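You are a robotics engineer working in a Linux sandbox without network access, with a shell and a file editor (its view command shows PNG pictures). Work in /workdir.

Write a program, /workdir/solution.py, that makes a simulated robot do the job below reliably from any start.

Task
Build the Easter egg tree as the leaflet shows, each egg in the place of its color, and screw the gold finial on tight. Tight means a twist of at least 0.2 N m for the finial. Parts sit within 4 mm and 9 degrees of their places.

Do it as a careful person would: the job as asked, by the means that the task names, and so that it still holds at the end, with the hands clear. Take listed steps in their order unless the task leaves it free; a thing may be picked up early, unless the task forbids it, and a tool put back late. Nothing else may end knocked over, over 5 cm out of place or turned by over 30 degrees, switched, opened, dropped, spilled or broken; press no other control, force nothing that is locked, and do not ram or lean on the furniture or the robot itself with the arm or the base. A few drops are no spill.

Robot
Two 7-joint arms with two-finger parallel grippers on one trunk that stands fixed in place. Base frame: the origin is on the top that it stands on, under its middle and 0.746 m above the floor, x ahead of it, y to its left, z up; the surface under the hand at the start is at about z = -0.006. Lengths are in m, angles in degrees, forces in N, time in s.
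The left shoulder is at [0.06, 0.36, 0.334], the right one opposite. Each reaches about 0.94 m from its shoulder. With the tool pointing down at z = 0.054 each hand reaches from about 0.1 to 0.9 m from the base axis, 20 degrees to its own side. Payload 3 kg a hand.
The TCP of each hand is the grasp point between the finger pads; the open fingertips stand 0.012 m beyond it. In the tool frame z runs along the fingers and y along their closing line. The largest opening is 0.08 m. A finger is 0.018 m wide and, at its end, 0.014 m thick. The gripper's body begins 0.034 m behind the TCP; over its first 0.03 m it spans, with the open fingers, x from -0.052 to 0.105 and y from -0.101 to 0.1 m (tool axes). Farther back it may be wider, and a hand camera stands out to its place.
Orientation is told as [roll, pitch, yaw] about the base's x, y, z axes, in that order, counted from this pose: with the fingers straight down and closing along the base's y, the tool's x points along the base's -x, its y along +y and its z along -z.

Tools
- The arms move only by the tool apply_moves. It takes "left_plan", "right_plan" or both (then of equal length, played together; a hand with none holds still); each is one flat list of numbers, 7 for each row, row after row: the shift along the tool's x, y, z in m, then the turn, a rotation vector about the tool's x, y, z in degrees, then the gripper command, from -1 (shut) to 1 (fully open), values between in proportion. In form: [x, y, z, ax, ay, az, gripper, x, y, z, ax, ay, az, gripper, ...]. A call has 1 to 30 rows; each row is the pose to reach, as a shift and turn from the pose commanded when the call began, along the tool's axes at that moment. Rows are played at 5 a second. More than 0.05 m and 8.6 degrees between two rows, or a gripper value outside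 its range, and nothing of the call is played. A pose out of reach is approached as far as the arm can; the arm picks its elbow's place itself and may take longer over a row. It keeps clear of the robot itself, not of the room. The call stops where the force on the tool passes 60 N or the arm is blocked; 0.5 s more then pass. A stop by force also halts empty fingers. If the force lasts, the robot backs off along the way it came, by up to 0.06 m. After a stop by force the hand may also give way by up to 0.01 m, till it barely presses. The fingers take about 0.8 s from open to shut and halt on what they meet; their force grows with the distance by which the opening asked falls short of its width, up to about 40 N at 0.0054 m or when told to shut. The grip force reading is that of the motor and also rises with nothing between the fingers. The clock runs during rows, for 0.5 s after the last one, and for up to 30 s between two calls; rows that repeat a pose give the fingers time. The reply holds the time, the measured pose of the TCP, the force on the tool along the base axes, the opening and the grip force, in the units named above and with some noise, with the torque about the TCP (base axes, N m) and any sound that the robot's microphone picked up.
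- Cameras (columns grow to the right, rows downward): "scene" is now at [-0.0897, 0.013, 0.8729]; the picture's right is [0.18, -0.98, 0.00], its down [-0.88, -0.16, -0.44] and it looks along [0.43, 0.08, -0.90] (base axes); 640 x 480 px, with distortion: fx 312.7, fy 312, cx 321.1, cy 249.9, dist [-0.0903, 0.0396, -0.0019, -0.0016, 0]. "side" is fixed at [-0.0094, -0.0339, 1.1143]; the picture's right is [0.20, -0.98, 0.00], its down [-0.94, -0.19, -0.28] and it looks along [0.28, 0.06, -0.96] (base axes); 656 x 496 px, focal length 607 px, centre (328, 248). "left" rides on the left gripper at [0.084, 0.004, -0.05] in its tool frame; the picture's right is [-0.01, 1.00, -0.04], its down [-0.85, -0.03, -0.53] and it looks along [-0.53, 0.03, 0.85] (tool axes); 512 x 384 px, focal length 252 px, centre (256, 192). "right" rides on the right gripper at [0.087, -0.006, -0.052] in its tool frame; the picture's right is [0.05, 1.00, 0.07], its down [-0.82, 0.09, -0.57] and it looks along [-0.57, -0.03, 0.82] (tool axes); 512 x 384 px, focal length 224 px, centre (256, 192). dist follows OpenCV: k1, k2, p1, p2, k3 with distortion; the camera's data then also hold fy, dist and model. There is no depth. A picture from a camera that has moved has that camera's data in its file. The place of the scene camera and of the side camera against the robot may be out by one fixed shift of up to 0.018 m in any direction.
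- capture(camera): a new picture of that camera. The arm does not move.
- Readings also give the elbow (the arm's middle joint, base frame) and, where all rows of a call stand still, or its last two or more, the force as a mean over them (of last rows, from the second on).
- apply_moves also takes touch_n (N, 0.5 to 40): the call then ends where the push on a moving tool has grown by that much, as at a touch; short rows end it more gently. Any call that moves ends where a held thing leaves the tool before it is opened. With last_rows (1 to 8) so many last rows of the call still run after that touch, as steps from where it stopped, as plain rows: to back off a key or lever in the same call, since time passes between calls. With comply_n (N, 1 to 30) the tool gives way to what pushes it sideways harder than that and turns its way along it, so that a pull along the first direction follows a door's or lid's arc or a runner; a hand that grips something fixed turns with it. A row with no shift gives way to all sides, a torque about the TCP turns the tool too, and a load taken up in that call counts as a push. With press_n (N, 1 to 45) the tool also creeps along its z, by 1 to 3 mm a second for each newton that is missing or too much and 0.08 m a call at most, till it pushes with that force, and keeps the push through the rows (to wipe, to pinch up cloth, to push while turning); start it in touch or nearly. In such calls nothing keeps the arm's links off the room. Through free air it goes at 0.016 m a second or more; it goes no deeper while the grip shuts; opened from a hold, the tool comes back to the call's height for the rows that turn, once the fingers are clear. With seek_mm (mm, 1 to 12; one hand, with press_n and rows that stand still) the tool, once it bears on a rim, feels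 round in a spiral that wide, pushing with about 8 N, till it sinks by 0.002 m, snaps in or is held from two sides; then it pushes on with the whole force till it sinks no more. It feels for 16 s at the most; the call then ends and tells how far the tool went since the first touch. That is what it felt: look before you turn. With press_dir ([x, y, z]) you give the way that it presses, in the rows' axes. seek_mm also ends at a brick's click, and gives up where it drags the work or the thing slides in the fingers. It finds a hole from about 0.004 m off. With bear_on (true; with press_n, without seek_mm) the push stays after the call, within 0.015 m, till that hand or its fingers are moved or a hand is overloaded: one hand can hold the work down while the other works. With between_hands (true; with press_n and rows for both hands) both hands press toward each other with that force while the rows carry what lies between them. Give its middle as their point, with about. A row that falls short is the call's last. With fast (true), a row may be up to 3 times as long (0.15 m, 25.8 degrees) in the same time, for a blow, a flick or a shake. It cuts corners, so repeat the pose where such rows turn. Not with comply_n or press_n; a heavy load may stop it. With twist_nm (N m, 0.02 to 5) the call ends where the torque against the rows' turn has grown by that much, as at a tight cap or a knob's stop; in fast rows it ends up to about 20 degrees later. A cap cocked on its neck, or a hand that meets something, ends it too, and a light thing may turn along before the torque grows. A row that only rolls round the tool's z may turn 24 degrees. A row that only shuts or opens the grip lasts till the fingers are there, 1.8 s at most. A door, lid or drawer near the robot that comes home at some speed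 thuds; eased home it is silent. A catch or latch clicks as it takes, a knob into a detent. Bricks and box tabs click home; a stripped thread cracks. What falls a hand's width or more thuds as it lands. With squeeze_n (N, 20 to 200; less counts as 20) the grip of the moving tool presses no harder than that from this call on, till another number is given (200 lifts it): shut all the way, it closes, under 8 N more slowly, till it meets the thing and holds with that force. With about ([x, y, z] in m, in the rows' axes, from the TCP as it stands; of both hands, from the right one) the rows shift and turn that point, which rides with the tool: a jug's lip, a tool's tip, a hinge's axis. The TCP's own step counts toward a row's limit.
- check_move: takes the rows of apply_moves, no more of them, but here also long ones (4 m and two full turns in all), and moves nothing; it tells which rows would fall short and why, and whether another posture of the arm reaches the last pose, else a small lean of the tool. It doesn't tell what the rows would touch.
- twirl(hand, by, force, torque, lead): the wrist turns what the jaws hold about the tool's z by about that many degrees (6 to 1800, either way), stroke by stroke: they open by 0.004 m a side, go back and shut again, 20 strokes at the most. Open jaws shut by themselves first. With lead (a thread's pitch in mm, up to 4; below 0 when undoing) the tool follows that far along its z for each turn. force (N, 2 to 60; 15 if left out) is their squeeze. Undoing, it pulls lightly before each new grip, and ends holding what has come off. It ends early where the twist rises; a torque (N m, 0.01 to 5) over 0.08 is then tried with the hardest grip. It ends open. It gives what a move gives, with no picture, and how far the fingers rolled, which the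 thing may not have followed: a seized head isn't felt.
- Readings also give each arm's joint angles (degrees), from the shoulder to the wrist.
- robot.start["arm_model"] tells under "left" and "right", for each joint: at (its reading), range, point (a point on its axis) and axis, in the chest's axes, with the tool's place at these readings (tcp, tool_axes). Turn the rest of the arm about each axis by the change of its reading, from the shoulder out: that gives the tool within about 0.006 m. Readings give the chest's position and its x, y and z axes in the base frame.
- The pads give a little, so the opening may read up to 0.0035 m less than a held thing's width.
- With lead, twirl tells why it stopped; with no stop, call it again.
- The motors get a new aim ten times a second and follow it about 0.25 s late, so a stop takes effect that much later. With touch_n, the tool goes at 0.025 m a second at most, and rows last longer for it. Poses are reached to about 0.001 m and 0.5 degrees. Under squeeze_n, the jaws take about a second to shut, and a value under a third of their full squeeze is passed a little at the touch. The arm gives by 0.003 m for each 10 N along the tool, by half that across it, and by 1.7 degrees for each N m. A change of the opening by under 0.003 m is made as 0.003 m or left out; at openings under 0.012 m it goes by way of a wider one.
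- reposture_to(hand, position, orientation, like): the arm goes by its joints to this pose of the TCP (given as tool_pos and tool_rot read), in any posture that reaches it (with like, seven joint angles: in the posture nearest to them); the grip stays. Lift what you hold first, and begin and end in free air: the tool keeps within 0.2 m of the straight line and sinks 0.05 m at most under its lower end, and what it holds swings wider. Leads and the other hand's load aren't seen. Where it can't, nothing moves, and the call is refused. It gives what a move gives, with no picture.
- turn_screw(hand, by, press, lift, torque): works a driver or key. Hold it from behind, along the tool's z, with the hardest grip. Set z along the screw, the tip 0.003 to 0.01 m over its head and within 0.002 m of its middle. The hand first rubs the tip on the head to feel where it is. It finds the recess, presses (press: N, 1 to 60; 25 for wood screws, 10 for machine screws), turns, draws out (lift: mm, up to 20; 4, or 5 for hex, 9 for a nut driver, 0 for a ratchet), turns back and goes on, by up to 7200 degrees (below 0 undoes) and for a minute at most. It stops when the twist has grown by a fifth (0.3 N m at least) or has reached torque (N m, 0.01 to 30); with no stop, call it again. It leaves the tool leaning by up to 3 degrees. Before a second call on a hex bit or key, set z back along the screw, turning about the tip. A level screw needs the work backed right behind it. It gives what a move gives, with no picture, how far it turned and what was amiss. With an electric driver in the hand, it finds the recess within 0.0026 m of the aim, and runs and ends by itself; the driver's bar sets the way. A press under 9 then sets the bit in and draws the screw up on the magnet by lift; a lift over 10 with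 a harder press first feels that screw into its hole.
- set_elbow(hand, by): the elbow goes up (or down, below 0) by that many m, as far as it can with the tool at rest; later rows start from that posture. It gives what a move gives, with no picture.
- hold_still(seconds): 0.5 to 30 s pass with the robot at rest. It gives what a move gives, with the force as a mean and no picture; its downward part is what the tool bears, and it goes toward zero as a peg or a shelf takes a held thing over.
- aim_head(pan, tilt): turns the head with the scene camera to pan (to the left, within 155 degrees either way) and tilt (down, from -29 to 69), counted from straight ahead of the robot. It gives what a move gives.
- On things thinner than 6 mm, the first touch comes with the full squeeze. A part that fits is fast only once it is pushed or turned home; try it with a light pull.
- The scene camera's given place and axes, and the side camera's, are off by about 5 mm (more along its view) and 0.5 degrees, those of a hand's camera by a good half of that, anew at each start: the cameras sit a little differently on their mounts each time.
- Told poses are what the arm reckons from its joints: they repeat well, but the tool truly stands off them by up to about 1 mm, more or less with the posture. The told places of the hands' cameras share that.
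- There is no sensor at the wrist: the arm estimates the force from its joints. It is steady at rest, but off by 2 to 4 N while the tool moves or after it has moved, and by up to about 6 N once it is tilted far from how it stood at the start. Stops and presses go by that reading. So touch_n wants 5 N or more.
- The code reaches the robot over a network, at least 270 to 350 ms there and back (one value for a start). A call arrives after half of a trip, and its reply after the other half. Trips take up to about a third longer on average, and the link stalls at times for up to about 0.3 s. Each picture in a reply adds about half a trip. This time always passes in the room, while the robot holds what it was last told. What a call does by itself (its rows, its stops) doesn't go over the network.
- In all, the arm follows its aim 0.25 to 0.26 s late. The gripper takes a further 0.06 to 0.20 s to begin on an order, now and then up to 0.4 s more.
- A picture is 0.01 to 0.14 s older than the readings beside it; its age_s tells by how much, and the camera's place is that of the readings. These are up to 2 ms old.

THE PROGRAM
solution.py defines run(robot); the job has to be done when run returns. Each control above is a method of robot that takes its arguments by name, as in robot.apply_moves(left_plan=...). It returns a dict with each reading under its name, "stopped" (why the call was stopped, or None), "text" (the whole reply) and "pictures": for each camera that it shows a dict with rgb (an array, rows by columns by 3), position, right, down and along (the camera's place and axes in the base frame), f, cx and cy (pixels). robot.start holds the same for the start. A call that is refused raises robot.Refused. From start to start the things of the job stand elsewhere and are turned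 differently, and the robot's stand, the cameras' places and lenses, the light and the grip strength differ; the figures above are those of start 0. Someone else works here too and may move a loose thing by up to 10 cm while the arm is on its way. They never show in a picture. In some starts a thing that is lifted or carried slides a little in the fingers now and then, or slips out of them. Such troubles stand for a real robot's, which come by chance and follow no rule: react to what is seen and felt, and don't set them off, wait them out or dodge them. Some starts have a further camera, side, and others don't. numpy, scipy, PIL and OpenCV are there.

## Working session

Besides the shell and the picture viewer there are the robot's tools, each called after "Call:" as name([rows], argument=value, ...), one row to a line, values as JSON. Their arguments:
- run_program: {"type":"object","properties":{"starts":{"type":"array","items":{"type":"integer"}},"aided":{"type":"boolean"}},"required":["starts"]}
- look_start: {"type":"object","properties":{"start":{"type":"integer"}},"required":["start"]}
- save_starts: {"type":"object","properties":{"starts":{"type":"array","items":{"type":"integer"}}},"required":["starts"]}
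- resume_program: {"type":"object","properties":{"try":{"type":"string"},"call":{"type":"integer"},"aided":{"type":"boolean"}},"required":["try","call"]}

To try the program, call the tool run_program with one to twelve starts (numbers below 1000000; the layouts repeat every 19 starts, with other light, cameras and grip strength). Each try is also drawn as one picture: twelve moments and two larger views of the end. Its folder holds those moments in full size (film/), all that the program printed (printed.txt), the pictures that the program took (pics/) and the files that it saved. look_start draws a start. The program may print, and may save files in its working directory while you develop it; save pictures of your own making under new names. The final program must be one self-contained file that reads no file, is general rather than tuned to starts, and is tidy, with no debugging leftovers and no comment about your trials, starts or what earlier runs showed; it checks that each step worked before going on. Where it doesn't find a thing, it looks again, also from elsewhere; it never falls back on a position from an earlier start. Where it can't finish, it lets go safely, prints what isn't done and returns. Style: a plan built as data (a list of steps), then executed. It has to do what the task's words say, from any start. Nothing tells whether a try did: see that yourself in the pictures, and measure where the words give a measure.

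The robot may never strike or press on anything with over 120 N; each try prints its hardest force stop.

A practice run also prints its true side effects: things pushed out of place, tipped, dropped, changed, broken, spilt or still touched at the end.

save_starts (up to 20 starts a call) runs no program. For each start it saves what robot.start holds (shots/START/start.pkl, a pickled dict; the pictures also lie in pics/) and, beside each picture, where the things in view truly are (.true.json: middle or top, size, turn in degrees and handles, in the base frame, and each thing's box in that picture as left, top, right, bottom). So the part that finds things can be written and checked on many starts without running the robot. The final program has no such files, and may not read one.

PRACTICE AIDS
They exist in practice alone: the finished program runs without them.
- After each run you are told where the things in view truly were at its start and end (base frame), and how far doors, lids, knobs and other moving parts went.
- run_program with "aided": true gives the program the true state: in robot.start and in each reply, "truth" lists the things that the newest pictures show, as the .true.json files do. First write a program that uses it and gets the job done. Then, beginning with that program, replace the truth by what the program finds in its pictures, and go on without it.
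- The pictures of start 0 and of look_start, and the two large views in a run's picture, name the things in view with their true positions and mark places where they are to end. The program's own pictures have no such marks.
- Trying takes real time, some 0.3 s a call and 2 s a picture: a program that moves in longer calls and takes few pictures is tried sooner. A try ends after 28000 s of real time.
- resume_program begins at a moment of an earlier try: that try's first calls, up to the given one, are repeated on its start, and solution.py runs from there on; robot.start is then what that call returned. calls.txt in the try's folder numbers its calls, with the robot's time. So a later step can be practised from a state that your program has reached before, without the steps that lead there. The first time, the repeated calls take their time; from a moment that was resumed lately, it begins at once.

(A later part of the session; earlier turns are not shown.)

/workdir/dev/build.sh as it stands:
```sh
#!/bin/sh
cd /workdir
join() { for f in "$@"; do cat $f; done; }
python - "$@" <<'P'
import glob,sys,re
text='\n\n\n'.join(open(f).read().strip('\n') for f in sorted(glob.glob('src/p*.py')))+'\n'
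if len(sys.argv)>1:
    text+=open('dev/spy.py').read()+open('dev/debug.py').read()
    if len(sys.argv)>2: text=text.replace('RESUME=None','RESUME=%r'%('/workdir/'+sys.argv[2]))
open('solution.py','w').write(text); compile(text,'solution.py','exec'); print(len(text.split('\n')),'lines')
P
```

```bash
cd /workdir && cat src/p3_shapes.py src/p4_fit.py src/p5_bench.py
```

```text
# ---------------------------------------------------------------- the kit's shapes

def circle(count, phase=0.0):
    angles = (np.arange(count) + phase) * 2 * np.pi / count
    return np.stack([np.cos(angles), np.sin(angles), np.zeros(count)], 1)


def lathe(profile, at=(0, 0, 0), count=48):
    """Points on a round body, from (radius, height) pairs."""
    return np.vstack([circle(count) * radius + height * EZ for radius, height in profile]) + at


def rounded(profile, count=30):
    profile = np.array(profile, float)
    run = np.r_[0, np.cumsum(length(np.diff(profile, axis=0)))]
    return CubicSpline(run, profile)(np.linspace(0, run[-1], count))


OUTLINE, PALE, DARK = 0, 1, -1


def ring_mark(radius, height, normal, sense, beyond, count):
    """A circular edge on a surface with this (outward, upward) normal: rows of point, direction, normal and what lies beyond."""
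    around = circle(count)
    return np.c_[around * radius + height * EZ, sense * np.cross(EZ, around), unit(around * normal[0] + normal[1] * EZ),
                 np.full(count, beyond)]


def square_mark(half, height, facing):
    """The rim of a square hole."""
    return np.array([[*((out + along * share) * half + height * EZ), *(-facing * along), *(facing * EZ), DARK]
                     for out, along in zip(circle(4), circle(4, 1)) for share in np.linspace(-0.6, 0.6, 4)])


def ball_ring(radius, height, size, count, at=(0, 0, 0)):
    return np.c_[circle(count) * radius + height * EZ + at, np.full(count, size)]


class Shape:
    """A rigid form: convex pieces in layers from back to front, edges on its surface, and balls that fill it."""

    def __init__(self, kind, layers, marks, balls, unit_length, peg=(0, 0, 0)):
        self.kind = kind
        self.pieces = [(rank, piece * unit_length) for rank, layer in enumerate(layers) for piece in layer]
        self.marks = np.vstack([np.zeros((0, 10)), *marks]) * np.repeat([unit_length, 1], [3, 7])
        self.balls = np.vstack([NO_BALLS, *balls]) * unit_length
        self.skin = np.vstack([piece for _, piece in self.pieces])
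        self.reach, self.radius, self.top = self.skin.max(0)
        self.foot = -self.skin[:, 2].min()
        self.waist = self.skin[self.skin[:, 1] > 0.99 * self.radius, 2].mean()
        self.peg = np.array(peg) * unit_length

    def depth_below(self, R):
        """How far the shape reaches under its origin when it is turned like this."""
        return -(self.skin @ R[2]).min()

    def edges(self, picture, pose, spacing=2.5):
        """The edges in view: points on the shape, their pixels, outward normals there, and their sorts."""
        seen = picture.pose.inv @ pose
        hulls = [(rank, Hull(piece, seen, picture)) for rank, piece in self.pieces]
        hulls = [(rank, hull) for rank, hull in hulls if len(hull.corners) > 2]
        groups = [(rank, hull, *hull.spread(spacing), OUTLINE) for rank, hull in hulls]
        points, along, normals, sorts = np.split(self.marks, [3, 6, 9], axis=1)
        facing = (unit(seen.inv.p - points) * normals).sum(1) > 0.3
        step = unit(picture.project(pose(points + 1e-4 * along)) - picture.project(pose(points)))
        groups.append((0.5, None, points[facing], step[facing, ::-1] * [-1, 1], sorts[facing, 0]))
        found = []
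        for rank, own, points, normals, sorts in groups:
            uv = picture.project(pose(points))
            keep = picture.sees(uv)
            for other_rank, other in hulls:
                if other is not own and other_rank >= rank:
                    keep &= other.outside(uv) > 1.0
            found.append(np.c_[points, uv, normals, np.full(len(uv), sorts)][keep])
        found = np.vstack(found)
        return found[:, :3], found[:, 3:5], found[:, 5:7], found[:, 7]


class Hull:
    """The outline of a convex piece in a picture."""

    def __init__(self, piece, seen, picture):
        local = seen(piece)
        ahead = local[:, 2] > 0.015
        uv = picture.centre + picture.f * local[ahead, :2] / local[ahead, 2:]
        order = cv2.convexHull(uv.astype(np.float32), returnPoints=False).ravel() if len(uv) > 2 else []
        self.points, self.depths, self.corners = piece[ahead][order], local[ahead, 2][order], uv[order]
        self.sides = np.roll(self.corners, -1, 0) - self.corners
        self.normals = unit(self.sides[:, ::-1] * [1, -1])

    def outside(self, uv):
        return (uv @ self.normals.T - (self.corners * self.normals).sum(1)).max(1)

    def spread(self, spacing):
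        lengths = length(self.sides)
        run = np.cumsum(lengths)
        at = np.arange(spacing / 2, run[-1], max(spacing, run[-1] / 600))
        side = np.searchsorted(run, at)
        after = (side + 1) % len(run)
        rest = (run[side] - at) / lengths[side]
        weights = np.stack([rest / self.depths[side], (1 - rest) / self.depths[after]])[..., None]
        return (weights[0] * self.points[side] + weights[1] * self.points[after]) / weights.sum(0), self.normals[side]


class Kit:
    """The parts' forms, drawn in mm, at the size that the kit is found to have."""

    MAT = (331.5, 822.4, 8)
    PEG_RADII = (126.7, 103.9, 76.55, 56.25)
    COLLAR, PITCH, POST, STUD, BAR, PEG = 48, 38, 198, 208, 10, 10
    EGG = ((10.3, -16), (13.9, -10), (15.6, -4), (15.9, 2), (15.2, 9), (12.4, 17), (8.7, 23), (3.5, 27.4), (0, 28.6))
    BEAD = ((9.3, -14), (13.5, -8), (15.3, 0), (13.5, 8), (9.3, 14))
    FINIAL = ((15, 8.3), (14, 15), (10.6, 21), (6.5, 25), (0, 28.5))

    def __init__(self, scale):
        self.scale, self.mm = scale, scale * MM
        corner = np.array(self.MAT[:2]) / 2
        sheet = [(x, y, 0) for x in np.linspace(-1, 1, 15) * corner[0] for y in np.linspace(-1, 1, 35) * corner[1]]
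        self.mat = Shape("mat", [[np.array(sheet)]], [], [], self.mm)
        self.stand = self.draw_stand()
        self.branches = [self.draw_branch(radius) for radius in self.PEG_RADII]
        egg = rounded(self.EGG)
        stripes = [ring_mark(np.interp(z, *egg.T[::-1]), z, (1, z / 35), sense, PALE, 30)
                   for z, sense in ((-1, -1), (1.8, 1), (7, -1), (9.8, 1))]
        self.egg = Shape("egg", [[lathe(egg)]], stripes + [ring_mark(3.3, -16, (0, -1), 1, DARK, 12)],
                         [[(0, 0, -1, 15.6), (0, 0, 6, 15.3), (0, 0, 16, 12.3)]], self.mm)
        self.bead = Shape("bead", [[lathe(rounded(self.BEAD))]],
                          [ring_mark(6.55, 14 * up, (0, up), -up, DARK, 24) for up in (-1, 1)], [[(0, 0, 0, 15.5)]], self.mm)
        self.finial = Shape("finial", [[lathe([(12.1, -18), (15, -14), *rounded(self.FINIAL, 18)])]],
                            [ring_mark(4.9, -18, (0, -1), 1, DARK, 14)], [[(0, 0, -5, 15.5), (0, 0, 4, 15), (0, 0, 12, 14.8)]], self.mm)

    def draw_stand(self):
        section = np.array([out * 4.95 + np.cross(EZ, out) * aside for out in circle(4) for aside in (-4, 4)])
        post = [section + height * EZ for height in np.linspace(self.COLLAR, self.POST - 4, 12)]
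        layers = [[lathe([(78.1, 0), (78.1, 15.5), (70.9, 23.4)], count=96)], [lathe([(16.8, 34), (16.8, self.COLLAR)])],
                  [np.vstack(post + [0.78 * section + self.POST * EZ])],
                  [lathe([(3.85, self.POST), (3.85, self.STUD - 1.2), (2.85, self.STUD)])]]
        balls = [ball_ring(radius, height, 12, int(radius * 0.55)) for radius, height in ((67, 11), (53, 15), (38, 18), (23, 21))]
        balls += [chain((0, 0, 20), (0, 0, 33), 18), chain((0, 0, 50), (0, 0, 202), 6.6)]
        return Shape("stand", layers, [], balls, self.mm)

    def draw_branch(self, radius):
        top, ends = self.BAR / 2, [(-radius, 0, 0), (radius, 0, 0)]
        bar = np.array(list(itertools.product(np.linspace(-radius, radius, 25), (-9.1, 9.1), (-top, top))))
        discs = [lathe([(size, -top), (size, top)], at) for size, at in zip((14.1, 14.1, 16.1), [*ends, (0, 0, 0)])]
        pegs = [lathe([(3, top), (3, top + self.PEG - 1.5), (2.1, top + self.PEG)], at, 24) for at in ends]
        balls = [chain((-radius, aside, 0), (radius, aside, 0), 6, 7) for aside in (-3.7, 3.7)]
        balls += [ball_ring(size, 0, 6, 9, at) for size, at in zip((8.6, 8.6, 10), [*ends, (0, 0, 0)])]
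        balls += [chain(at + 7 * EZ, at + 12 * EZ, 3.4) for at in ends]
        holes = [square_mark(5.4, up * top, up) for up in (-1, 1)]
        return Shape("branch", [[bar, *discs], pegs], holes, balls, self.mm, peg=(radius, 0, top))

# ---------------------------------------------------------------- fitting a shape to pictures

def tint(rgb):
    """A colour without its brightness: a point in a plane, with grey at the origin. White is 1 in rgb."""
    return rgb @ np.array([[1, 0], [-0.5, 0.866], [-0.5, -0.866]], np.float32) / (rgb.sum(-1, keepdims=True) + 0.08)


def likeness(tints, colour):
    return np.exp(-0.5 * ((tints - colour) ** 2).sum(-1) / (0.05 + 0.35 * length(colour)) ** 2)


def hue_gap(a, b):
    return abs(wrap(heading(a) - heading(b)))


def colour_name(colour):
    hues = {"pink": -25, "red": 5, "orange": 25, "yellow": 50, "green": 135, "blue": -150, "purple": -85}
    return min(hues, key=lambda name: hue_gap(colour, level(hues[name])))


def ball_colour(pictures, centre, radius):
    """The tint that the pictures show on a ball."""
    disc, found = np.vstack([circle(12) * radius * share for share in (0.3, 0.55, 0.75)]), [np.zeros((1, 3))]
    for picture in pictures:
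        uv = picture.project(Pose(swing(EZ, centre - picture.pose.p), centre)(disc))
        found.append((picture.sample(uv) / picture.white)[picture.sees(uv)])
    return np.median(tint(np.vstack(found)), axis=0)


def hidden_by(balls, eye, points):
    """Which points lie behind any of the balls."""
    if not len(balls) or not len(points):
        return np.zeros(len(points), bool)
    offsets, radii = balls[:, :3] - eye, balls[:, 3]
    along = unit(points - eye) @ offsets.T
    crossed = (offsets ** 2).sum(1) - along ** 2 < radii ** 2
    return (crossed & (along > 0) & (along < length(points - eye)[:, None])).any(1)


class Traces:
    """The edges that the pictures show across a shape's expected edges, within so many pixels."""

    def __init__(self, shape, pose, pictures, reach, colour, hiders):
        steps, rows = np.arange(-np.ceil(reach) - 2, np.ceil(reach) + 2.1, 0.5), []
        for k, picture in enumerate(pictures):
            points, uv, normals, sorts = shape.edges(picture, pose)
            clear = ~hidden_by(hiders, picture.pose.p, pose(points))
            points, uv, normals = points[clear], uv[clear], normals[clear]
            across = uv[:, None] + steps[:, None] * normals[:, None]
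            colours = sum(picture.sample(across + aside * normals[:, None, ::-1] * [1, -1]) for aside in (-1, 0, 1))
            local = picture.pose.local(pose(points))
            planes = np.c_[normals, -(normals * local[:, :2]).sum(1) / local[:, 2]] @ picture.pose.R.T * picture.f / local[:, 2:]
            rows.append((points, planes, colours / 3 / picture.white, np.full(len(uv), k), sorts[clear]))
        self.points, self.planes, colours, self.view, self.sorts = (np.concatenate(part) for part in zip(*rows))
        self.places = pose(self.points)
        slope = length(colours[:, 2:] - colours[:, :-2])
        before, here, after = slope[:, 2:-4], slope[:, 3:-3], slope[:, 4:-2]
        self.offsets = steps[4:-4] + np.clip(0.25 * (after - before) / np.maximum(2 * here - before - after, 1e-9), -0.25, 0.25)
        contrast = here / (0.15 + colours[:, 4:-4].mean(-1))
        self.merits = contrast ** 2 / (contrast ** 2 + 0.08 ** 2) * (here >= before) * (here > after)
        paleness = colours.min(-1)
        self.merits *= (paleness[:, 5:-3] - paleness[:, 3:-5]) * self.sorts[:, None] >= 0
        if colour is not None:
            outline = self.sorts == OUTLINE
            alike = likeness(tint(colours[outline]), colour)
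            self.merits[outline] *= np.minimum(1, 0.3 + alike[:, :-8]) * (1 - 0.35 * alike[:, 8:])

    def moved(self, places):
        """How many pixels each edge moves outward when its point goes to a new place."""
        return ((places - self.places) * self.planes).sum(1)

    def pulls(self, places, blur):
        """For each edge, how many pixels off the pictures have it, and how sure that is."""
        misses = self.offsets - self.moved(places)[:, None]
        weights = self.merits ** 2 * np.exp(-0.5 * (misses / blur[:, None]) ** 2)
        total = weights.sum(1)
        return (weights * misses).sum(1) / (total + 1e-9), total / (total + 0.1)

    def agreement(self, places):
        misses = self.offsets - self.moved(places)[:, None]
        return (self.merits * np.exp(-0.5 * (misses / 0.7) ** 2)).max(1, initial=0)


@dataclass
class Fit:
    pose: Pose
    support: float = 0.0  # the share of the shape's edges that the pictures bear out
    by_view: np.ndarray = None
    count: int = 0
    stretch: float = 1.0

    def evidence(self):
        return self.count * (self.support - 0.3)


def leeway(shift, degrees, stretch=0.0):
    """How far a shape may be off: in mm along the three axes, in degrees about them, and in size."""
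    return np.r_[np.broadcast_to(shift, 3) * MM, np.radians(np.broadcast_to(degrees, 3)), stretch] + 1e-9


def fit(shape, guess, pictures, spread, colour=None, hiders=NO_BALLS, pivot=None):
    """Moves a shape till its edges lie on those in the pictures; the spread is along and about the pivot's axes."""
    pivot = pivot or Pose(p=guess.p)
    change, pose, blur_share = np.zeros(7), guess, 1.0

    def effects(traces):
        levers = pose(traces.points) - pivot(change[:3])
        return np.c_[traces.planes @ pivot.R, np.cross(levers, traces.planes) @ pivot.R,
                     (traces.points @ pose.R.T * traces.planes).sum(1)] * spread

    traces = Traces(shape, pose, pictures, 2, colour, hiders) if pictures else None
    for last in (False, False, False, True):
        if traces is None or len(traces.points) < 12:
            return Fit(guess, by_view=np.full(len(pictures), np.nan))
        widest = np.percentile(length(effects(traces)), 90) * blur_share
        traces = Traces(shape, pose, pictures, np.clip(2.2 * widest, 2, 30), colour, hiders)
        for _ in range(5):
            jacobian = effects(traces)
            blur = np.clip(length(jacobian) * blur_share, 0.5, 14)
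            misses, sure = traces.pulls(pose(traces.points * (1 + change[6])), blur)
            weighted = jacobian.T * (sure / (4 * blur ** 2))
            change += spread * np.linalg.solve(weighted @ jacobian + np.eye(7), weighted @ misses - change / spread)
            pose = pivot.nudged(change) @ pivot.inv @ guess
            blur_share *= 0.6 if last else 0.84
    agreement = traces.agreement(pose(traces.points * (1 + change[6])))
    counts = np.bincount(traces.view, minlength=len(pictures))
    by_view = np.bincount(traces.view, agreement, len(pictures)) / np.where(counts < 10, np.nan, counts)
    return Fit(pose, agreement.sum() / max(len(agreement), 12), by_view, len(agreement), 1 + change[6])


# ---------------------------------------------------------------- the bench

WHITE, WOOD, GOLD = np.zeros(2), 0.13 * level(36)[:2], 0.3 * level(46)[:2]


@dataclass(eq=False)
class Thing:
    name: str
    shape: Shape
    colour: np.ndarray = None
    pose: Pose = None
    state: str = "lost"  # or "loose", "held", "built", "gone"
    views: list = field(default_factory=list)

    @property
    def kind(self):
        return self.shape.kind

    @property
    def upright(self):
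        return self.pose.z[2] > 0.95

    def balls(self):
        return placed(self.pose, self.shape.balls)


class Bench:
    """What is known of the work place. The furniture is kept clear of by its distance from the mat."""

    SHEET = np.array([0.42, 0.30])
    TABLE = np.array([(-0.44, -0.61), (0.395, 0.62)])

    def __init__(self, kit, mat):
        self.sheet = mat @ Pose(turn(EY, -60) @ turn(EZ, -90), (0.183, 0, -0.004))
        self.things = []
        self.surveyed = False
        self.lay_out(kit, mat)

    def lay_out(self, kit, mat):
        self.kit, self.mat, self.half_mat = kit, mat, np.array(Kit.MAT) * kit.mm * (0.5, 0.5, 1)
        self.stand = Thing("stand", kit.stand, pose=mat @ Pose(p=35 * kit.mm * EX), state="built")

    def ground(self):
        half = self.half_mat
        plates = [Box((-0.13, side * 0.26, -0.03), (0.14, side * 0.46, 0)) for side in (-1, 1)]
        return Obstacles([Box((-1, -1, -1), (1, 2, -half[2]), self.mat), Box(-half, half * (1, 1, 0), self.mat), *plates])

    def furniture(self):
        mm, (_, right), (far, _) = self.kit.mm, *self.TABLE
        boxes = [Box(low, high, self.mat) for low, high in (
            ((far, -1, -1), (1, 2, 2)), ((-1, -1, -1), (1, right, 2)),
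            ((far - 0.225, -1, 0.645), (1, 2, 2)), ((far - 0.095, -1, 0.545), (1, 2, 2)))]
        doubt = 0 if self.surveyed else 0.02
        wide, high = self.SHEET * (0.5, 1) + (2 * doubt, 0)
        boxes.append(Box((-wide, -0.004, -0.12), (wide, high, doubt), self.sheet))
        rim = [(-wide, 0, -0.003), (-wide, high, -0.003), (wide, high, -0.003), (wide, 0, -0.003)]
        balls = [placed(self.sheet, chain(a, b, 0.005, 0.01)) for a, b in zip(rim, rim[1:])]
        holders = [chain((-85, y, 6), (145, y, 6), 6, 7) for y in (205, 287)]
        holders += [(-115, y, 5, 6) for y in (-105, -35, 35, 105)]
        holders += [(x, y, 6, 4.5) for x in (23, 102) for y in (-182, -246, -310, -374)]
        return Obstacles(boxes, balls + [placed(self.mat, np.vstack(holders) * mm)])

    def having(self, *states):
        return [thing for thing in [self.stand, *self.things] if thing.state in states]

    def balls(self, without=()):
        return np.vstack([NO_BALLS] + [thing.balls() for thing in self.having("loose", "built") if thing not in without])

    def obstacles(self, without=(), ground=True):
        found = self.furniture() + Obstacles(balls=[self.balls(without)]) + (self.ground() if ground else Obstacles())
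        if not self.surveyed:
            found += Obstacles(balls=[self.stand.balls() + (0, 0, 0, 0.02)])
        if not self.surveyed or self.having("lost"):
            found += Obstacles([Box((-1, -1, -1), (1, 1, 0.05), self.mat)])
        return found

    def floor(self, points):
        """The height of the mat or the table under each point."""
        half = self.half_mat
        return self.mat.p[2] - half[2] * (np.abs(self.mat.local(points)[..., :2]) > half[:2]).any(-1)

    def move_tree(self, stand_pose):
        change = stand_pose @ self.stand.pose.inv
        for thing in self.having("built"):
            thing.pose = change @ thing.pose


# ---------------------------------------------------------------- telling what the pictures show

class Finder:
    """Finds and measures things in pictures, and keeps the bench's record up to date."""

    SURE = 0.38  # the support from which a thing counts as seen

    def __init__(self, bench, robot_balls):
        self.bench, self.robot_balls = bench, robot_balls

    def hiders(self, without=()):
        return np.vstack([self.robot_balls, self.bench.balls(without)])

    def views_of(self, point, pictures, without=(), count=4):
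        """The nearest of the pictures that have a point in plain view."""
        hiders, point = self.hiders(without), point[None]
        clear = [picture for picture in pictures
                 if picture.sees(picture.project(point))[0] and not hidden_by(hiders, picture.pose.p, point)[0]]
        return sorted(clear, key=lambda picture: length(picture.pose.p - point[0]))[:count]

    def fit(self, thing, pictures, spread, guess=None, pivot=None):
        return fit(thing.shape, guess or thing.pose, pictures, spread, thing.colour, self.hiders([thing]), pivot)

    def measure_mat(self, pictures):
        """Gives the kit its size, and the mat and the stand their places; tells whether that worked."""
        bench = self.bench
        colour = np.median(tint(blend(pictures, lattice(bench.mat, (-0.12, -0.35), (0.12, 0.35), 0.01))[0]), axis=(0, 1))
        best, kit = Fit(bench.mat), bench.kit
        for scale in (0.96, 0.92, 1.0, 1.04, 0.88):
            found = best
            for spread in leeway((12, 12, 6), (0, 0, 1), 0.02), leeway(3, (0, 0, 0.4), 0.006):
                found = fit(Kit(scale).mat, found.pose, pictures, spread, colour)
                scale *= found.stretch
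            if found.support > best.support:
                best, kit = found, Kit(scale)
        bench.lay_out(kit, best.pose)
        stand = self.fit(bench.stand, pictures, leeway((4, 4, 2), 0))
        bench.mat.p[2], bench.stand.pose = stand.pose.p[2], stand.pose
        return min(best.support, stand.support) > self.SURE

    def read_leaflet(self, pictures):
        """From the view from above: for each branch, its heading and the colours at its two ends. None if unread."""
        sheet, cell, drawn_at, shrink = self.bench.sheet, 0.8 * MM, np.array([0.103, 0.047]), 0.284 * MM
        low = drawn_at - (0.13, 0.06)
        colours, _ = blend(self.views_of(sheet((*drawn_at, 0)), pictures, count=5), lattice(sheet, low, 2 * drawn_at - low, cell))
        colours = cv2.GaussianBlur(colours, (0, 0), 1.5)
        tints, cells = tint(colours / np.percentile(colours, 80)), np.indices(colours.shape[:2]).transpose(1, 2, 0)
        vivid = np.minimum(length(tints), 0.15)

        def shown(image, offsets):
            return np.array([resample(image, (cells + offset[:2] * shrink / cell)[..., ::-1], cv2.INTER_LINEAR,
                                      cv2.BORDER_CONSTANT) for offset in offsets])

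        between = np.vstack([circle(4, phase) for phase in (0.35, 0.5, 0.65)])
        disc = shown(colours.mean(-1), between * 88).mean(0) - shown(colours.mean(-1), between * 68).mean(0)
        middle = np.unravel_index(np.argmax(disc), disc.shape)
        if disc[middle] < 0.3 * np.percentile(colours, 80):
            return None
        self.bench.sheet = sheet.shifted(sheet.x * (low[0] + middle[0] * cell - drawn_at[0]))
        layouts = [[first + 90 * (k % 2) for k in range(len(Kit.PEG_RADII))] for first in (0, 90)]
        dots = [[end * radius * level(yaw) for radius, yaw in zip(Kit.PEG_RADII, yaws) for end in (1, -1)] for yaws in layouts]
        clearness = [shown(vivid, offsets)[:, middle[0], middle[1]] for offsets in dots]
        best = int(np.argmax(np.mean(clearness, axis=1)))
        if clearness[best].min() < 0.05:
            return None
        return list(zip(layouts[best], shown(tints, dots[best])[:, middle[0], middle[1]].reshape(-1, 2, 2)))

    def round_spots(self, pictures, height):
        """(centre, pictures of it, tint) for each round outline that no known thing accounts for."""
        bench, radius = self.bench, self.bench.kit.bead.radius
        centres = lattice(bench.mat, *bench.TABLE, 2.5 * MM)
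        centres[..., 2] = bench.floor(centres) + height * bench.kit.mm
        score = roundness(pictures, centres, radius)
        peaks = (score == cv2.dilate(score, np.ones((13, 13)))) & (score > 0.15)
        found = centres[peaks][np.argsort(-score[peaks])]
        found = found[(Obstacles(balls=[bench.balls()]).gap(found) > 0.4 * radius) & (bench.furniture().box_gap(found) > -0.015)]
        views = [self.views_of(centre, pictures) for centre in found[:60]]
        return [(centre, seen, ball_colour(seen, centre, radius)) for centre, seen in zip(found, views) if seen]

    def recognise(self, shape, centre, views, colour, without=()):
        """The way of standing or lying in which a round shape fits best at a spot."""
        hiders = self.hiders(without)

        def lying(yaw, lean):
            guess = Pose(turn(EZ, yaw) @ turn(EY, lean), centre) @ Pose(p=-shape.waist * EZ)
            return fit(shape, guess, views, leeway((3, 3, 2), (10, 10, 20)), colour, hiders)

        standing = fit(shape, Pose(p=centre - shape.waist * EZ), views, leeway((3, 3, 2.5), 0), colour, hiders)
        best = max((lying(yaw, 95) for yaw in range(0, 180 if shape.kind == "bead" else 360, 45)), key=Fit.evidence)
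        best = max([best] + [lying(heading(best.pose.z) + flip, 60) for flip in (0, 180)], key=Fit.evidence)
        if abs(best.pose.z[2]) > 0.8 and standing.evidence() > 0.6 * best.evidence():
            return standing
        return max(standing, best, key=Fit.evidence)

    def find_branches(self, spots, pictures):
        """A branch shows as white round ends and a white round middle."""
        ends = [centre for centre, _, colour in spots if length(colour) < 0.06]
        for thing in [thing for thing in self.bench.having("lost") if thing.kind == "branch"]:
            radius, fits = thing.shape.peg[0], []
            for a, b in itertools.combinations(ends, 2):
                middles = [middle for middle, span in (((a + b) / 2, 2), (a, 1), (b, 1)) if abs(length(b - a) - span * radius) < 8 * MM]
                for middle in middles:
                    guess, views = Pose(turn(EZ, heading(b - a)), middle), self.views_of(middle, pictures, count=5)
                    bar = guess(np.linspace(-radius * EX, radius * EX, 16))
                    if views and np.mean(length(tint(blend(views, bar)[0])) < 0.05) > 0.7:
                        fits += [(self.fit(thing, views, leeway((3, 3, 5), (6, 3, 2)), guess @ Pose(turn(EX, roll)), guess), views)
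                                 for roll in (0, 180)]
            found, views = max(fits, key=lambda pair: pair[0].evidence(), default=(None, None))
            if found and found.support > self.SURE + 0.1:
                thing.pose, thing.views, thing.state = found.pose, views, "loose"

    def find_round_things(self, spots):
        things = [thing for thing in self.bench.things if thing.kind != "branch"]
        lost = [thing for thing in things if thing.state == "lost"]
        taken, wanted = Obstacles(balls=[self.bench.balls()]), list(lost)
        merits, fits = np.zeros((len(lost), len(spots))), {}
        for k, (centre, views, colour) in enumerate(spots):
            alike = [thing for thing in things if hue_gap(thing.colour, colour) < 28 and length(colour) > 0.3 * length(thing.colour)]
            if not set(alike) & set(wanted) or taken.gap(centre[None])[0] < 6 * MM:
                continue
            fits[k] = {shape: self.recognise(shape, centre, views, colour) for shape in {thing.shape for thing in alike}}
            shape, best = max(fits[k].items(), key=lambda pair: pair[1].evidence())
            if best.support > self.SURE and best.evidence() > 25:
                taken += Obstacles(balls=[placed(best.pose, shape.balls)])
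                match = next((thing for thing in wanted if thing in alike and thing.shape is shape), None)
                wanted = [thing for thing in wanted if thing is not match]
                evidence = np.array([fits[k][thing.shape].evidence() if thing in alike else 0 for thing in lost])
                merits[:, k] = evidence * (evidence > 0.6 * best.evidence()) * evidence / best.evidence()
        for row, k in zip(*linear_sum_assignment(-merits)):
            if merits[row, k] > 0:
                thing = lost[row]
                thing.pose, thing.state, (_, thing.views, thing.colour) = fits[k][thing.shape].pose, "loose", spots[k]

    def find_lost(self, pictures, heights=(16,)):
        """Looks for all lost things in these pictures, their middles so many mm above the floor."""
        for height in heights:
            if self.bench.having("lost"):
                spots = self.round_spots(pictures, height)
                self.find_branches(spots, pictures)
                self.find_round_things(spots)
        return not self.bench.having("lost")

    def look_again(self, thing, picture):
        """Measures a loose thing anew; it is lost if the picture does not show it. Tells whether it is still there."""
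        on_its_foot = thing.upright and thing.kind != "branch"
        found = self.fit(thing, [picture], leeway((3, 3, 0.8), 0 if on_its_foot else 1 if thing.kind == "branch" else 4))
        if found.support > self.SURE:
            thing.pose = found.pose
        else:
            thing.state = "lost"
        return thing.state == "loose"

    def check_neighbours(self, thing, picture):
        """Notices when things near this one are no longer where they were."""
        for other in self.bench.having("loose"):
            if other is not thing and length(other.pose.p - picture.pose.p) < 0.25 and self.views_of(other.pose.p, [picture], [other]):
                found = self.fit(other, [picture], leeway(2, 1))
                if found.count > 40 and found.support < 0.25:
                    other.state = "lost"

    def in_hand(self, thing, picture, tool):
        """Measures how a thing sits in the fingers, and blanks it out of the picture. Tells whether it was made out."""
        pivot = Pose(tool.R, tool.p if thing.kind == "branch" else thing.pose(thing.shape.waist * EZ))
        spread = leeway((2.5, 0.4, 2.5), (1, 4, 0.5) if thing.kind == "branch" else (2, 7, 2))
        found = fit(thing.shape, thing.pose, [picture], spread, thing.colour, pivot=pivot)
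        if found.support < 0.65:
            guesses = [thing.pose.turned_about(pivot.p, turn(tool.y, np.degrees(spread[4]) * pitch)).shifted(tool.R @ (x, 0, z) * MM)
                       for pitch in (-6, -3, 0, 3, 6) for x, z in ((0, 0), (6, 0), (-6, 0), (0, 6))]
            found = max([found] + [fit(thing.shape, guess, [picture], spread, thing.colour, pivot=pivot) for guess in guesses],
                        key=Fit.evidence)
        if found.support > self.SURE:
            thing.pose = found.pose
        for _, piece in thing.shape.pieces:
            points = thing.pose(piece)
            picture.cover(points[picture.pose.local(points)[:, 2] > 0.01])
        return found.support > self.SURE
```

Call:
run_program(starts=[0], aided=true)

```text
start 0: the program crashed; ended at 1 s after 1 calls; force stops 0; side effects: none; picture: runs/020_start0/film.png
truly, at the start (base frame, m): longest branch middle [0.361, 0.333, 0.024], turned 86.0 degrees; spacer bead middle [0.472, -0.049, 0.016], turned -168.0 degrees; pink peg egg middle [0.499, 0.13, 0.024], turned 79.0 degrees; blue peg egg middle [0.437, -0.224, 0.024], turned -119.0 degrees; long branch middle [0.488, 0.333, 0.024], turned 80.0 degrees; spacer bead middle [0.218, 0.259, 0.016], turned -115.0 degrees; yellow peg egg middle [0.269, 0.018, 0.024], turned 102.0 degrees; green peg egg middle [0.446, -0.298, 0.024], turned 145.0 degrees; short branch middle [0.275, 0.324, 0.024], turned 80.0 degrees; spacer bead middle [0.17, 0.17, 0.008], turned 75.0 degrees; blue peg egg middle [0.36, -0.131, 0.024], turned -44.0 degrees; pink peg egg middle [0.572, -0.314, 0.009], turned 101.0 degrees; shortest branch middle [0.421, 0.334, 0.024], turned 102.0 degrees; spacer bead middle [0.144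, -0.044, 0.008], turned 6.0 degrees; green peg egg middle [0.522, -0.203, 0.024], turned -56.0 degrees; yellow peg egg middle [0.348, -0.3, 0.024], turned -141.0 degrees
truly, at the end (base frame, m): longest branch middle [0.361, 0.333, 0.024], turned 86.0 degrees; spacer bead middle [0.472, -0.049, 0.016], turned -168.0 degrees; pink peg egg middle [0.499, 0.13, 0.024], turned 79.0 degrees; blue peg egg middle [0.437, -0.224, 0.024], turned -119.0 degrees; long branch middle [0.488, 0.333, 0.024], turned 80.0 degrees; spacer bead middle [0.218, 0.259, 0.016], turned -115.0 degrees; yellow peg egg middle [0.269, 0.018, 0.024], turned 102.0 degrees; green peg egg middle [0.446, -0.298, 0.024], turned 145.0 degrees; short branch middle [0.275, 0.324, 0.024], turned 80.0 degrees; spacer bead middle [0.17, 0.17, 0.008], turned 75.0 degrees; blue peg egg middle [0.36, -0.131, 0.024], turned -44.0 degrees; pink peg egg middle [0.572, -0.314, 0.009], turned 101.0 degrees; shortest branch middle [0.421, 0.334, 0.024], turned 102.0 degrees; spacer bead middle [0.144, -0.044, 0.008], turned 6.0 degrees; green peg egg middle [0.522, -0.203, 0.024], turned -56.0 degrees; yellow peg egg middle [0.348, -0.3, 0.024], turned -141.0 degrees
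 new
    t0=time.time(); b=before and before(s,*a,**k); r=old(s,*a,**k); after(s,a,k,r,time.time()-t0,b); return r
                                                     ~~~^^^^^^^^^^
  File "solution.py", line 1867, in prepare
    pictures = self.eyes.survey()
  File "solution.py", line 1455, in survey
    self.find_mat()
    ~~~~~~~~~~~~~^^
  File "solution.py", line 1426, in find_mat
    data = self.robot.capture(camera="scene")["pictures"]["scene"]
           ~~~~~~~~~~~~~~~~~~^^^^^^^^^^^^^^^^
  File "solution.py", line 2134, in f
    c=k['camera']; s.shots.append(dict(tag=s.tag,n=s.n,cam=c,data=r['pictures'][c],width=s.last.get(c+'_grip_width'),truth=r.get('truth'))); log(s.n,'capture',c,'#%d'%(len(s.shots)-1))
                                                                                                                                             ~~~^^^^^^^^^^^^^^^^^^^^^^^^^^^^^^^^^^^^^^^^
  File "solution.py", line 2122, in log
    def log(*a): print(*a,file=LOGF)
                 ~~~~~^^^^^^^^^^^^^^
TypeError: print() got an unexpected keyword argument 'file'

During handling of the above exception, another exception occurred:

Traceback (most recent call last):
  File "solution.py", line 2202, in run
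    except Exception: log(traceback.format_exc()); raise
                      ~~~^^^^^^^^^^^^^^^^^^^^^^^^
  File "solution.py", line 2122, in log
    def log(*a): print(*a,file=LOGF)
                 ~~~~~^^^^^^^^^^^^^^
TypeError: print() got an unexpected keyword argument 'file'

During handling of the above exception, another exception occurred:

Traceback (most recent call last):
  File "solution.py", line 2204, in run
    pickle.dump(dict(start=robot.start,shots=robot.shots),open('shots.pkl','wb')); print('wall %.0f robot %.0f calls %d'%(time.time()-t0,robot.wall,robot.n))
                                                                                   ~~~~~^^^^^^^^^^^^^^^^^^^^^^^^^^^^^^^^^^^^^^^^^^^^^^^^^^^^^^^^^^^^^^^^^^^^^
  File "solution.py", line 2145, in print
    def print(*a): _print(*a); log('PRINT',*a)
                               ~~~^^^^^^^^^^^^
  File "solution.py", line 2122, in log
    def log(*a): print(*a,file=LOGF)
                 ~~~~~^^^^^^^^^^^^^^
TypeError: print() got an unexpected keyword argument 'file'
```

```bash
cd /workdir && sed -i "s/^def log(\*a): print(\*a,file=LOGF)/def log(*a): LOGF.write(' '.join(map(str,a))+'\\\\n')/" dev/spy.py && grep -n "def log" dev/spy.py && dev/build.sh debug
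```

```text
4:def log(*a): LOGF.write(' '.join(map(str,a))+'\n')
2205 lines
```

Call:
run_program(starts=[0], aided=true)

```text
start 0: the program ran to its end; ended at 706 s after 375 calls; force stops 0; side effects: none; picture: runs/021_start0/film.png
truly, at the start (base frame, m): longest branch middle [0.361, 0.333, 0.024], turned 86.0 degrees; spacer bead middle [0.472, -0.049, 0.016], turned -168.0 degrees; pink peg egg middle [0.499, 0.13, 0.024], turned 79.0 degrees; blue peg egg middle [0.437, -0.224, 0.024], turned -119.0 degrees; long branch middle [0.488, 0.333, 0.024], turned 80.0 degrees; spacer bead middle [0.218, 0.259, 0.016], turned -115.0 degrees; yellow peg egg middle [0.269, 0.018, 0.024], turned 102.0 degrees; green peg egg middle [0.446, -0.298, 0.024], turned 145.0 degrees; short branch middle [0.275, 0.324, 0.024], turned 80.0 degrees; spacer bead middle [0.17, 0.17, 0.008], turned 75.0 degrees; blue peg egg middle [0.36, -0.131, 0.024], turned -44.0 degrees; pink peg egg middle [0.572, -0.314, 0.009], turned 101.0 degrees; shortest branch middle [0.421, 0.334, 0.024], turned 102.0 degrees; spacer bead middle [0.144, -0.044, 0.008], turned 6.0 degrees; green peg egg middle [0.522, -0.203, 0.024], turned -56.0 degrees; yellow peg egg middle [0.348, -0.3, 0.024], turned -141.0 degrees
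truly, at the end (base frame, m): longest branch middle [0.399, 0.08, 0.06], turned 92.0 degrees; spacer bead middle [0.399, 0.08, 0.074], turned 63.0 degrees; pink peg egg middle [0.245, -0.265, 0.017], turned 6.0 degrees; blue peg egg middle [0.437, -0.224, 0.024], turned -119.0 degrees; long branch middle [0.399, 0.08, 0.098], turned 2.0 degrees; spacer bead middle [0.399, 0.08, 0.112], turned 145.0 degrees; yellow peg egg middle [0.269, 0.018, 0.024], turned 102.0 degrees; green peg egg middle [0.446, -0.298, 0.024], turned 145.0 degrees; short branch middle [0.4, 0.08, 0.136], turned 92.0 degrees; spacer bead middle [0.399, 0.08, 0.15], turned 17.0 degrees; blue peg egg middle [0.36, -0.131, 0.024], turned -44.0 degrees; pink peg egg middle [0.572, -0.314, 0.009], turned 101.0 degrees; shortest branch middle [0.4, 0.08, 0.174], turned -178.0 degrees; spacer bead middle [0.399, 0.08, 0.188], turned 173.0 degrees; green peg egg middle [0.522, -0.203, 0.024], turned -56.0 degrees; yellow peg egg middle [0.348, -0.3, 0.024], turned -141.0 degrees
To thread a bead on the long branch: the bead is not where it was.
To thread a bead on the short branch: the bead is not where it was.
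To thread a bead on the short branch: the bead is not where it was.
To screw the finial on tight: the finial cannot be put down as it sits in the hand.
To screw the finial on tight: the right arm would not go: it found no way there; nothing moved.
To screw the finial on tight: the right arm would not go: it found no way there; nothing moved.
To screw the finial on tight: the right arm would not go: it found no way there; nothing moved.
To screw the finial on tight: the right arm would not go: it found no way there; nothing moved.
To screw the finial on tight: the right arm would not go: it found no way there; nothing moved.
Not done: screw the finial on tight; set the blue egg on the longest branch; set the pink egg on the longest branch; set the green egg on the long branch; set the yellow egg on the long branch; set the red egg on the short branch; set the blue egg on the short branch; set the yellow egg on the shortest branch; set the green egg on the shortest branch; look the tree over
wall 628 robot 501 calls 353
```

```bash
cd /workdir && grep -v "^    fit" runs/021_start0/log.txt | cut -c1-230 | sed -n 1,175p | grep -v "capture\|repos"
```

```text
  find_lost True 8.2s [('longest branch', 'loose', [361.1, 332.5, 20.0], 'ERR [0.2, -0.6, 1.0] tilt 2/0 yaw 85.8/86.0'), ('bead', 'loose', [218.0, 258.3, 16.4], 'ERR [-0.0, -0.7, 0.4] tilt 0/0'), ('bead', 'loose', [144.3, -45.0, 8
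scale 0.9958960651874023 stand [399.9, 80.4, 2.6] 1.7267349008262123 77s
   longest branch loose [361.1, 332.5, 20.0] ERR [0.2, -0.6, 1.0] tilt 2/0 yaw 85.8/86.0
   bead loose [218.0, 258.3, 16.4] ERR [-0.0, -0.7, 0.4] tilt 0/0
   bead loose [144.3, -45.0, 8.9] ERR [0.3, -1.0, 0.9] tilt 0/0
   bead loose [472.6, -49.0, 16.2] ERR [0.6, 0.0, 0.2] tilt 0/0
   bead loose [170.4, 168.9, 8.6] ERR [0.4, -1.1, 0.6] tilt 0/0
   long branch loose [488.0, 332.7, 19.5] ERR [0.1, -0.3, 0.5] tilt 0/0 yaw -100.1/80.0
   short branch loose [275.7, 322.8, 19.5] ERR [0.7, -1.2, 0.4] tilt 1/0 yaw -100.0/80.0
   shortest branch loose [421.3, 333.2, 19.8] ERR [0.4, -0.8, 0.8] tilt 1/0 yaw 102.4/102.0
   finial loose [225.4, -58.0, 17.3] 
   blue egg loose [360.3, -131.6, 18.0] ERR [0.3, -0.6, 0.3] tilt 0/0
   blue egg loose [437.1, -224.5, 18.3] ERR [0.1, -0.5, 0.5] tilt 0/0
   pink egg loose [499.1, 129.2, 18.2] ERR [0.1, -0.8, 0.5] tilt 0/0
   red egg loose [566.4, -315.0, 11.0] 
   green egg loose [446.3, -298.1, 18.4] ERR [0.3, -0.1, 0.7] tilt 0/0
   green egg loose [522.8, -203.8, 18.5] ERR [0.8, -0.8, 0.8] tilt 0/0
   yellow egg loose [348.9, -300.6, 18.5] ERR [0.9, -0.6, 0.7] tilt 0/0
   yellow egg loose [269.5, 18.0, 18.6] ERR [0.5, 0.0, 0.9] tilt 0/0
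==== STEP clear the ground round the stand call 58
  to_take bead  (1.53, 'left', [472.6, -49.0, 18.2], 'tilt -20') 0.7s
  to_take blue egg  (0.75, 'left', [360.3, -131.6, 21.4], 'tilt -10') 0.4s
  to_take pink egg  None 1.0s
  to_take pink egg ghost (0.69, 'left', [272.1, -153.9, 22.0], 'tilt 0') 0.2s
  to_take pink egg  (1.66, 'left', [499.1, 129.2, 21.6], 'tilt 0') 5.1s
59 116.2 apply l [0.3868, 0.1095, 0.2509] [0.0, -37.6, -68.0] F [-1.1, 1.5, 3.2] w 0.0459  
63 125.7 apply l [0.4989, 0.1295, 0.0364] [0.0, 0.0, 0.1] F [-2.1, 0.0, 2.2] w 0.0459  
64 127.1 apply l [0.4992, 0.1293, 0.0225] [0.0, 0.0, 0.1] F [-1.7, -0.5, 1.4] w 0.0459  
66 128.7 apply l [0.499, 0.1305, 0.0226] [0.0, 0.0, 0.1] F [-1.7, 1.8, 2.3] w 0.0459  
67 129.8 apply l [0.499, 0.1295, 0.0214] [0.0, 0.0, 0.1] F [-3.2, 1.4, 0.8] w 0.0459  
68 131.4 apply l [0.499, 0.1295, 0.0215] [0.0, 0.0, 0.1] F [-3.2, 1.4, 0.8] w 0.0303  
69 133.5 apply l [0.4987, 0.1294, 0.092] [0.0, 0.0, 0.0] F [-2.1, -0.5, 0.1] w 0.03  
    in hand True sup 0.84 d [0.0, -0.2, 0.1] [-0.3, -1.0, 0.0] ERR [0.9, -0.1, 0.6] tilt 1/1 0.0s
  seat [272.3, -154.0, 21.5] goal [272.1, -153.9, 18.6]
73 141.4 apply l [0.2717, -0.1537, 0.0354] [-0.2, 1.2, -119.8] F [-2.8, 0.3, 0.7] w 0.03  
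74 142.4 apply l [0.2731, -0.1544, 0.0353] [-0.6, 0.9, -120.3] F [-2.3, -0.8, 0.9] w 0.03  
75 143.5 apply l [0.2721, -0.1545, 0.0355] [-0.2, 1.2, -119.8] F [-4.9, -0.9, 1.1] w 0.03  
76 146.1 apply l [0.2725, -0.1539, 0.0217] [-0.2, 1.2, -119.8] F [-3.5, 0.4, 1.8] w 0.0303  ['stopped in row 8 (left hand): touch']
77 147.4 apply l [0.272, -0.1539, 0.0215] [-0.3, 0.5, -119.9] F [-1.8, 1.1, 6.1] w 0.03  
78 149.0 apply l [0.2717, -0.1542, 0.0213] [-0.3, 0.5, -119.9] F [-3.9, -1.6, 2.3] w 0.0462  
79 150.9 apply l [0.2718, -0.1537, 0.0795] [-0.3, 0.5, -119.9] F [-2.4, 0.2, -0.2] w 0.0462  
  to_take yellow egg  (0.86, 'left', [269.5, 18.0, 22.0], 'tilt -30') 0.7s
==== done clear the ground round the stand 44s 
==== STEP thread on the longest branch call 80
  to_take longest branch  (2.35, 'right', [355.1, 250.7, 21.8], 'tilt -10') 4.9s
81 158.6 apply r [0.4377, -0.3192, 0.3341] [0.2, -0.1, 6.1] F [-0.3, -0.6, 1.5] w 0.0318  
87 172.0 apply r [0.3559, 0.2512, 0.0354] [1.7, -10.0, 85.4] F [-0.4, -1.6, 0.6] w 0.0318  
88 173.4 apply r [0.3557, 0.2506, 0.0213] [1.7, -10.1, 85.4] F [-0.5, -0.7, -0.1] w 0.0318  
90 175.0 apply r [0.3558, 0.2516, 0.0217] [1.8, -10.6, 85.4] F [-0.1, -0.4, -0.2] w 0.0318  
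91 176.1 apply r [0.3544, 0.2513, 0.0203] [1.7, -10.0, 86.0] F [-0.2, -0.2, -0.4] w 0.0318  
92 177.5 apply r [0.3545, 0.2514, 0.0205] [1.7, -10.0, 85.9] F [-0.4, -0.1, -0.1] w 0.017  
93 179.6 apply r [0.3567, 0.2407, 0.0901] [1.6, -10.1, 85.5] F [0.4, -0.7, -1.2] w 0.017  
    in hand True sup 0.22 d [-0.4, -0.8, -0.2] [0.1, -0.2, 0.3] ERR [0.3, 0.8, 0.4] tilt 0/0 yaw 91.5/91.0 0.4s
97 186.2 apply r [0.4221, -0.0094, 0.2691] [1.4, -9.8, 91.6] F [-1.2, -1.5, -1.1] w 0.017  
    in hand True sup 0.18 d [-0.0, 0.0, 0.0] [-0.2, 0.0, 0.0] ERR [-0.2, 1.0, -0.3] tilt 0/0 yaw 91.6/91.0 0.4s
  seat [401.8, -1.2, 55.9] goal [399.6, 81.2, 54.8]
99 188.9 apply r [0.4019, -0.0011, 0.2194] [1.4, -9.9, 91.6] F [0.1, -0.7, 1.6] w 0.017  
100 189.9 apply r [0.4022, -0.0011, 0.2207] [1.4, -9.8, 92.1] F [0.7, -0.6, 1.2] w 0.017  
101 191.0 apply r [0.4009, -0.0012, 0.2207] [0.9, -9.9, 91.7] F [1.2, -0.3, 0.8] w 0.017  
102 197.9 apply r [0.4019, -0.0016, 0.0734] [0.9, -9.9, 91.7] F [0.3, -0.7, -0.3] w 0.017  
103 199.5 apply r [0.4017, -0.0007, 0.0556] [0.9, -10.4, 91.9] F [0.6, -1.7, 4.8] w 0.017  
104 201.6 apply r [0.4018, -0.0008, 0.0556] [0.8, -10.3, 91.9] F [1.8, -1.2, 1.0] w 0.0322  
105 203.5 apply r [0.4028, -0.012, 0.1132] [1.3, -9.8, 91.7] F [-0.2, -0.1, -1.5] w 0.0322  
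  sits longest branch True
==== done thread on the longest branch 45s ERR [0.6, 0.2, -0.2] tilt 0/0 yaw -88.1/92.0
==== STEP thread a bead on the longest branch call 106
  to_take bead  (1.89, 'right', [218.0, 258.3, 18.4], 'tilt -10') 1.4s
  to_take bead  (2.81, 'left', [144.3, -45.0, 10.9], 'tilt 0') 0.9s
  to_take bead  (1.52, 'right', [472.6, -49.0, 18.2], 'tilt 0') 0.3s
  to_take bead  (1.71, 'right', [170.4, 168.9, 10.6], 'tilt -10') 0.2s
107 208.1 apply r [0.403, -0.0118, 0.113] [1.3, -9.8, 91.8] F [-0.2, 0.0, -1.6] w 0.044  
111 216.0 apply r [0.472, -0.0486, 0.0336] [0.0, -0.1, 15.0] F [0.8, 0.3, 0.0] w 0.044  
112 217.5 apply r [0.4719, -0.0486, 0.0193] [0.0, -0.1, 15.0] F [-0.1, -1.3, 0.8] w 0.044  
114 219.1 apply r [0.4708, -0.0498, 0.0194] [0.0, -0.1, 15.0] F [-0.2, -0.5, 0.2] w 0.044  
115 220.1 apply r [0.4719, -0.0488, 0.0181] [0.0, 0.4, 15.0] F [-0.8, -2.0, 0.4] w 0.044  
116 221.8 apply r [0.472, -0.0487, 0.0183] [0.0, 0.4, 15.0] F [-0.7, -2.0, 0.6] w 0.0285  
117 223.8 apply r [0.4714, -0.0491, 0.088] [0.0, -0.1, 15.0] F [0.6, -0.8, -0.7] w 0.0285  
    in hand True sup 0.17 d [-2.5, -0.4, 1.2] [0.2, -1.1, 0.8] ERR [-0.2, -0.5, 0.2] tilt 1/0 0.2s
121 233.0 apply r [0.383, 0.0893, 0.2792] [0.2, 0.5, -118.2] F [-0.3, -0.9, 0.2] w 0.0285  
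    in hand True sup 0.67 d [0.2, 0.0, -0.1] [-0.1, 0.1, -0.1] ERR [-1.1, -0.8, -0.3] tilt 1/0 0.0s
  seat [400.4, 81.2, 183.8] goal [399.4, 80.2, 181.4]
123 235.4 apply r [0.4006, 0.0815, 0.2306] [0.0, 1.5, -118.1] F [-0.9, 0.1, 1.4] w 0.0285  
124 236.5 apply r [0.4005, 0.0811, 0.2307] [0.0, 1.5, -118.6] F [-1.2, 0.8, 0.8] w 0.0285  
125 239.3 apply r [0.4002, 0.0812, 0.1816] [0.0, 1.5, -118.6] F [-0.9, -1.3, 2.0] w 0.0285  
126 240.6 apply r [0.4003, 0.0812, 0.1815] [0.0, 1.5, -118.6] F [-0.5, -1.0, 1.8] w 0.0444  ['heard: thud']
127 242.5 apply r [0.3997, 0.0809, 0.2414] [0.0, 1.5, -118.6] F [-1.4, 0.0, -1.1] w 0.0444  
  sits bead True
==== done thread a bead on the longest branch 38s ERR [-0.6, -0.8, -0.1] tilt 0/0
==== STEP thread on the long branch call 128
```

View /workdir/runs/021_start0/film.png

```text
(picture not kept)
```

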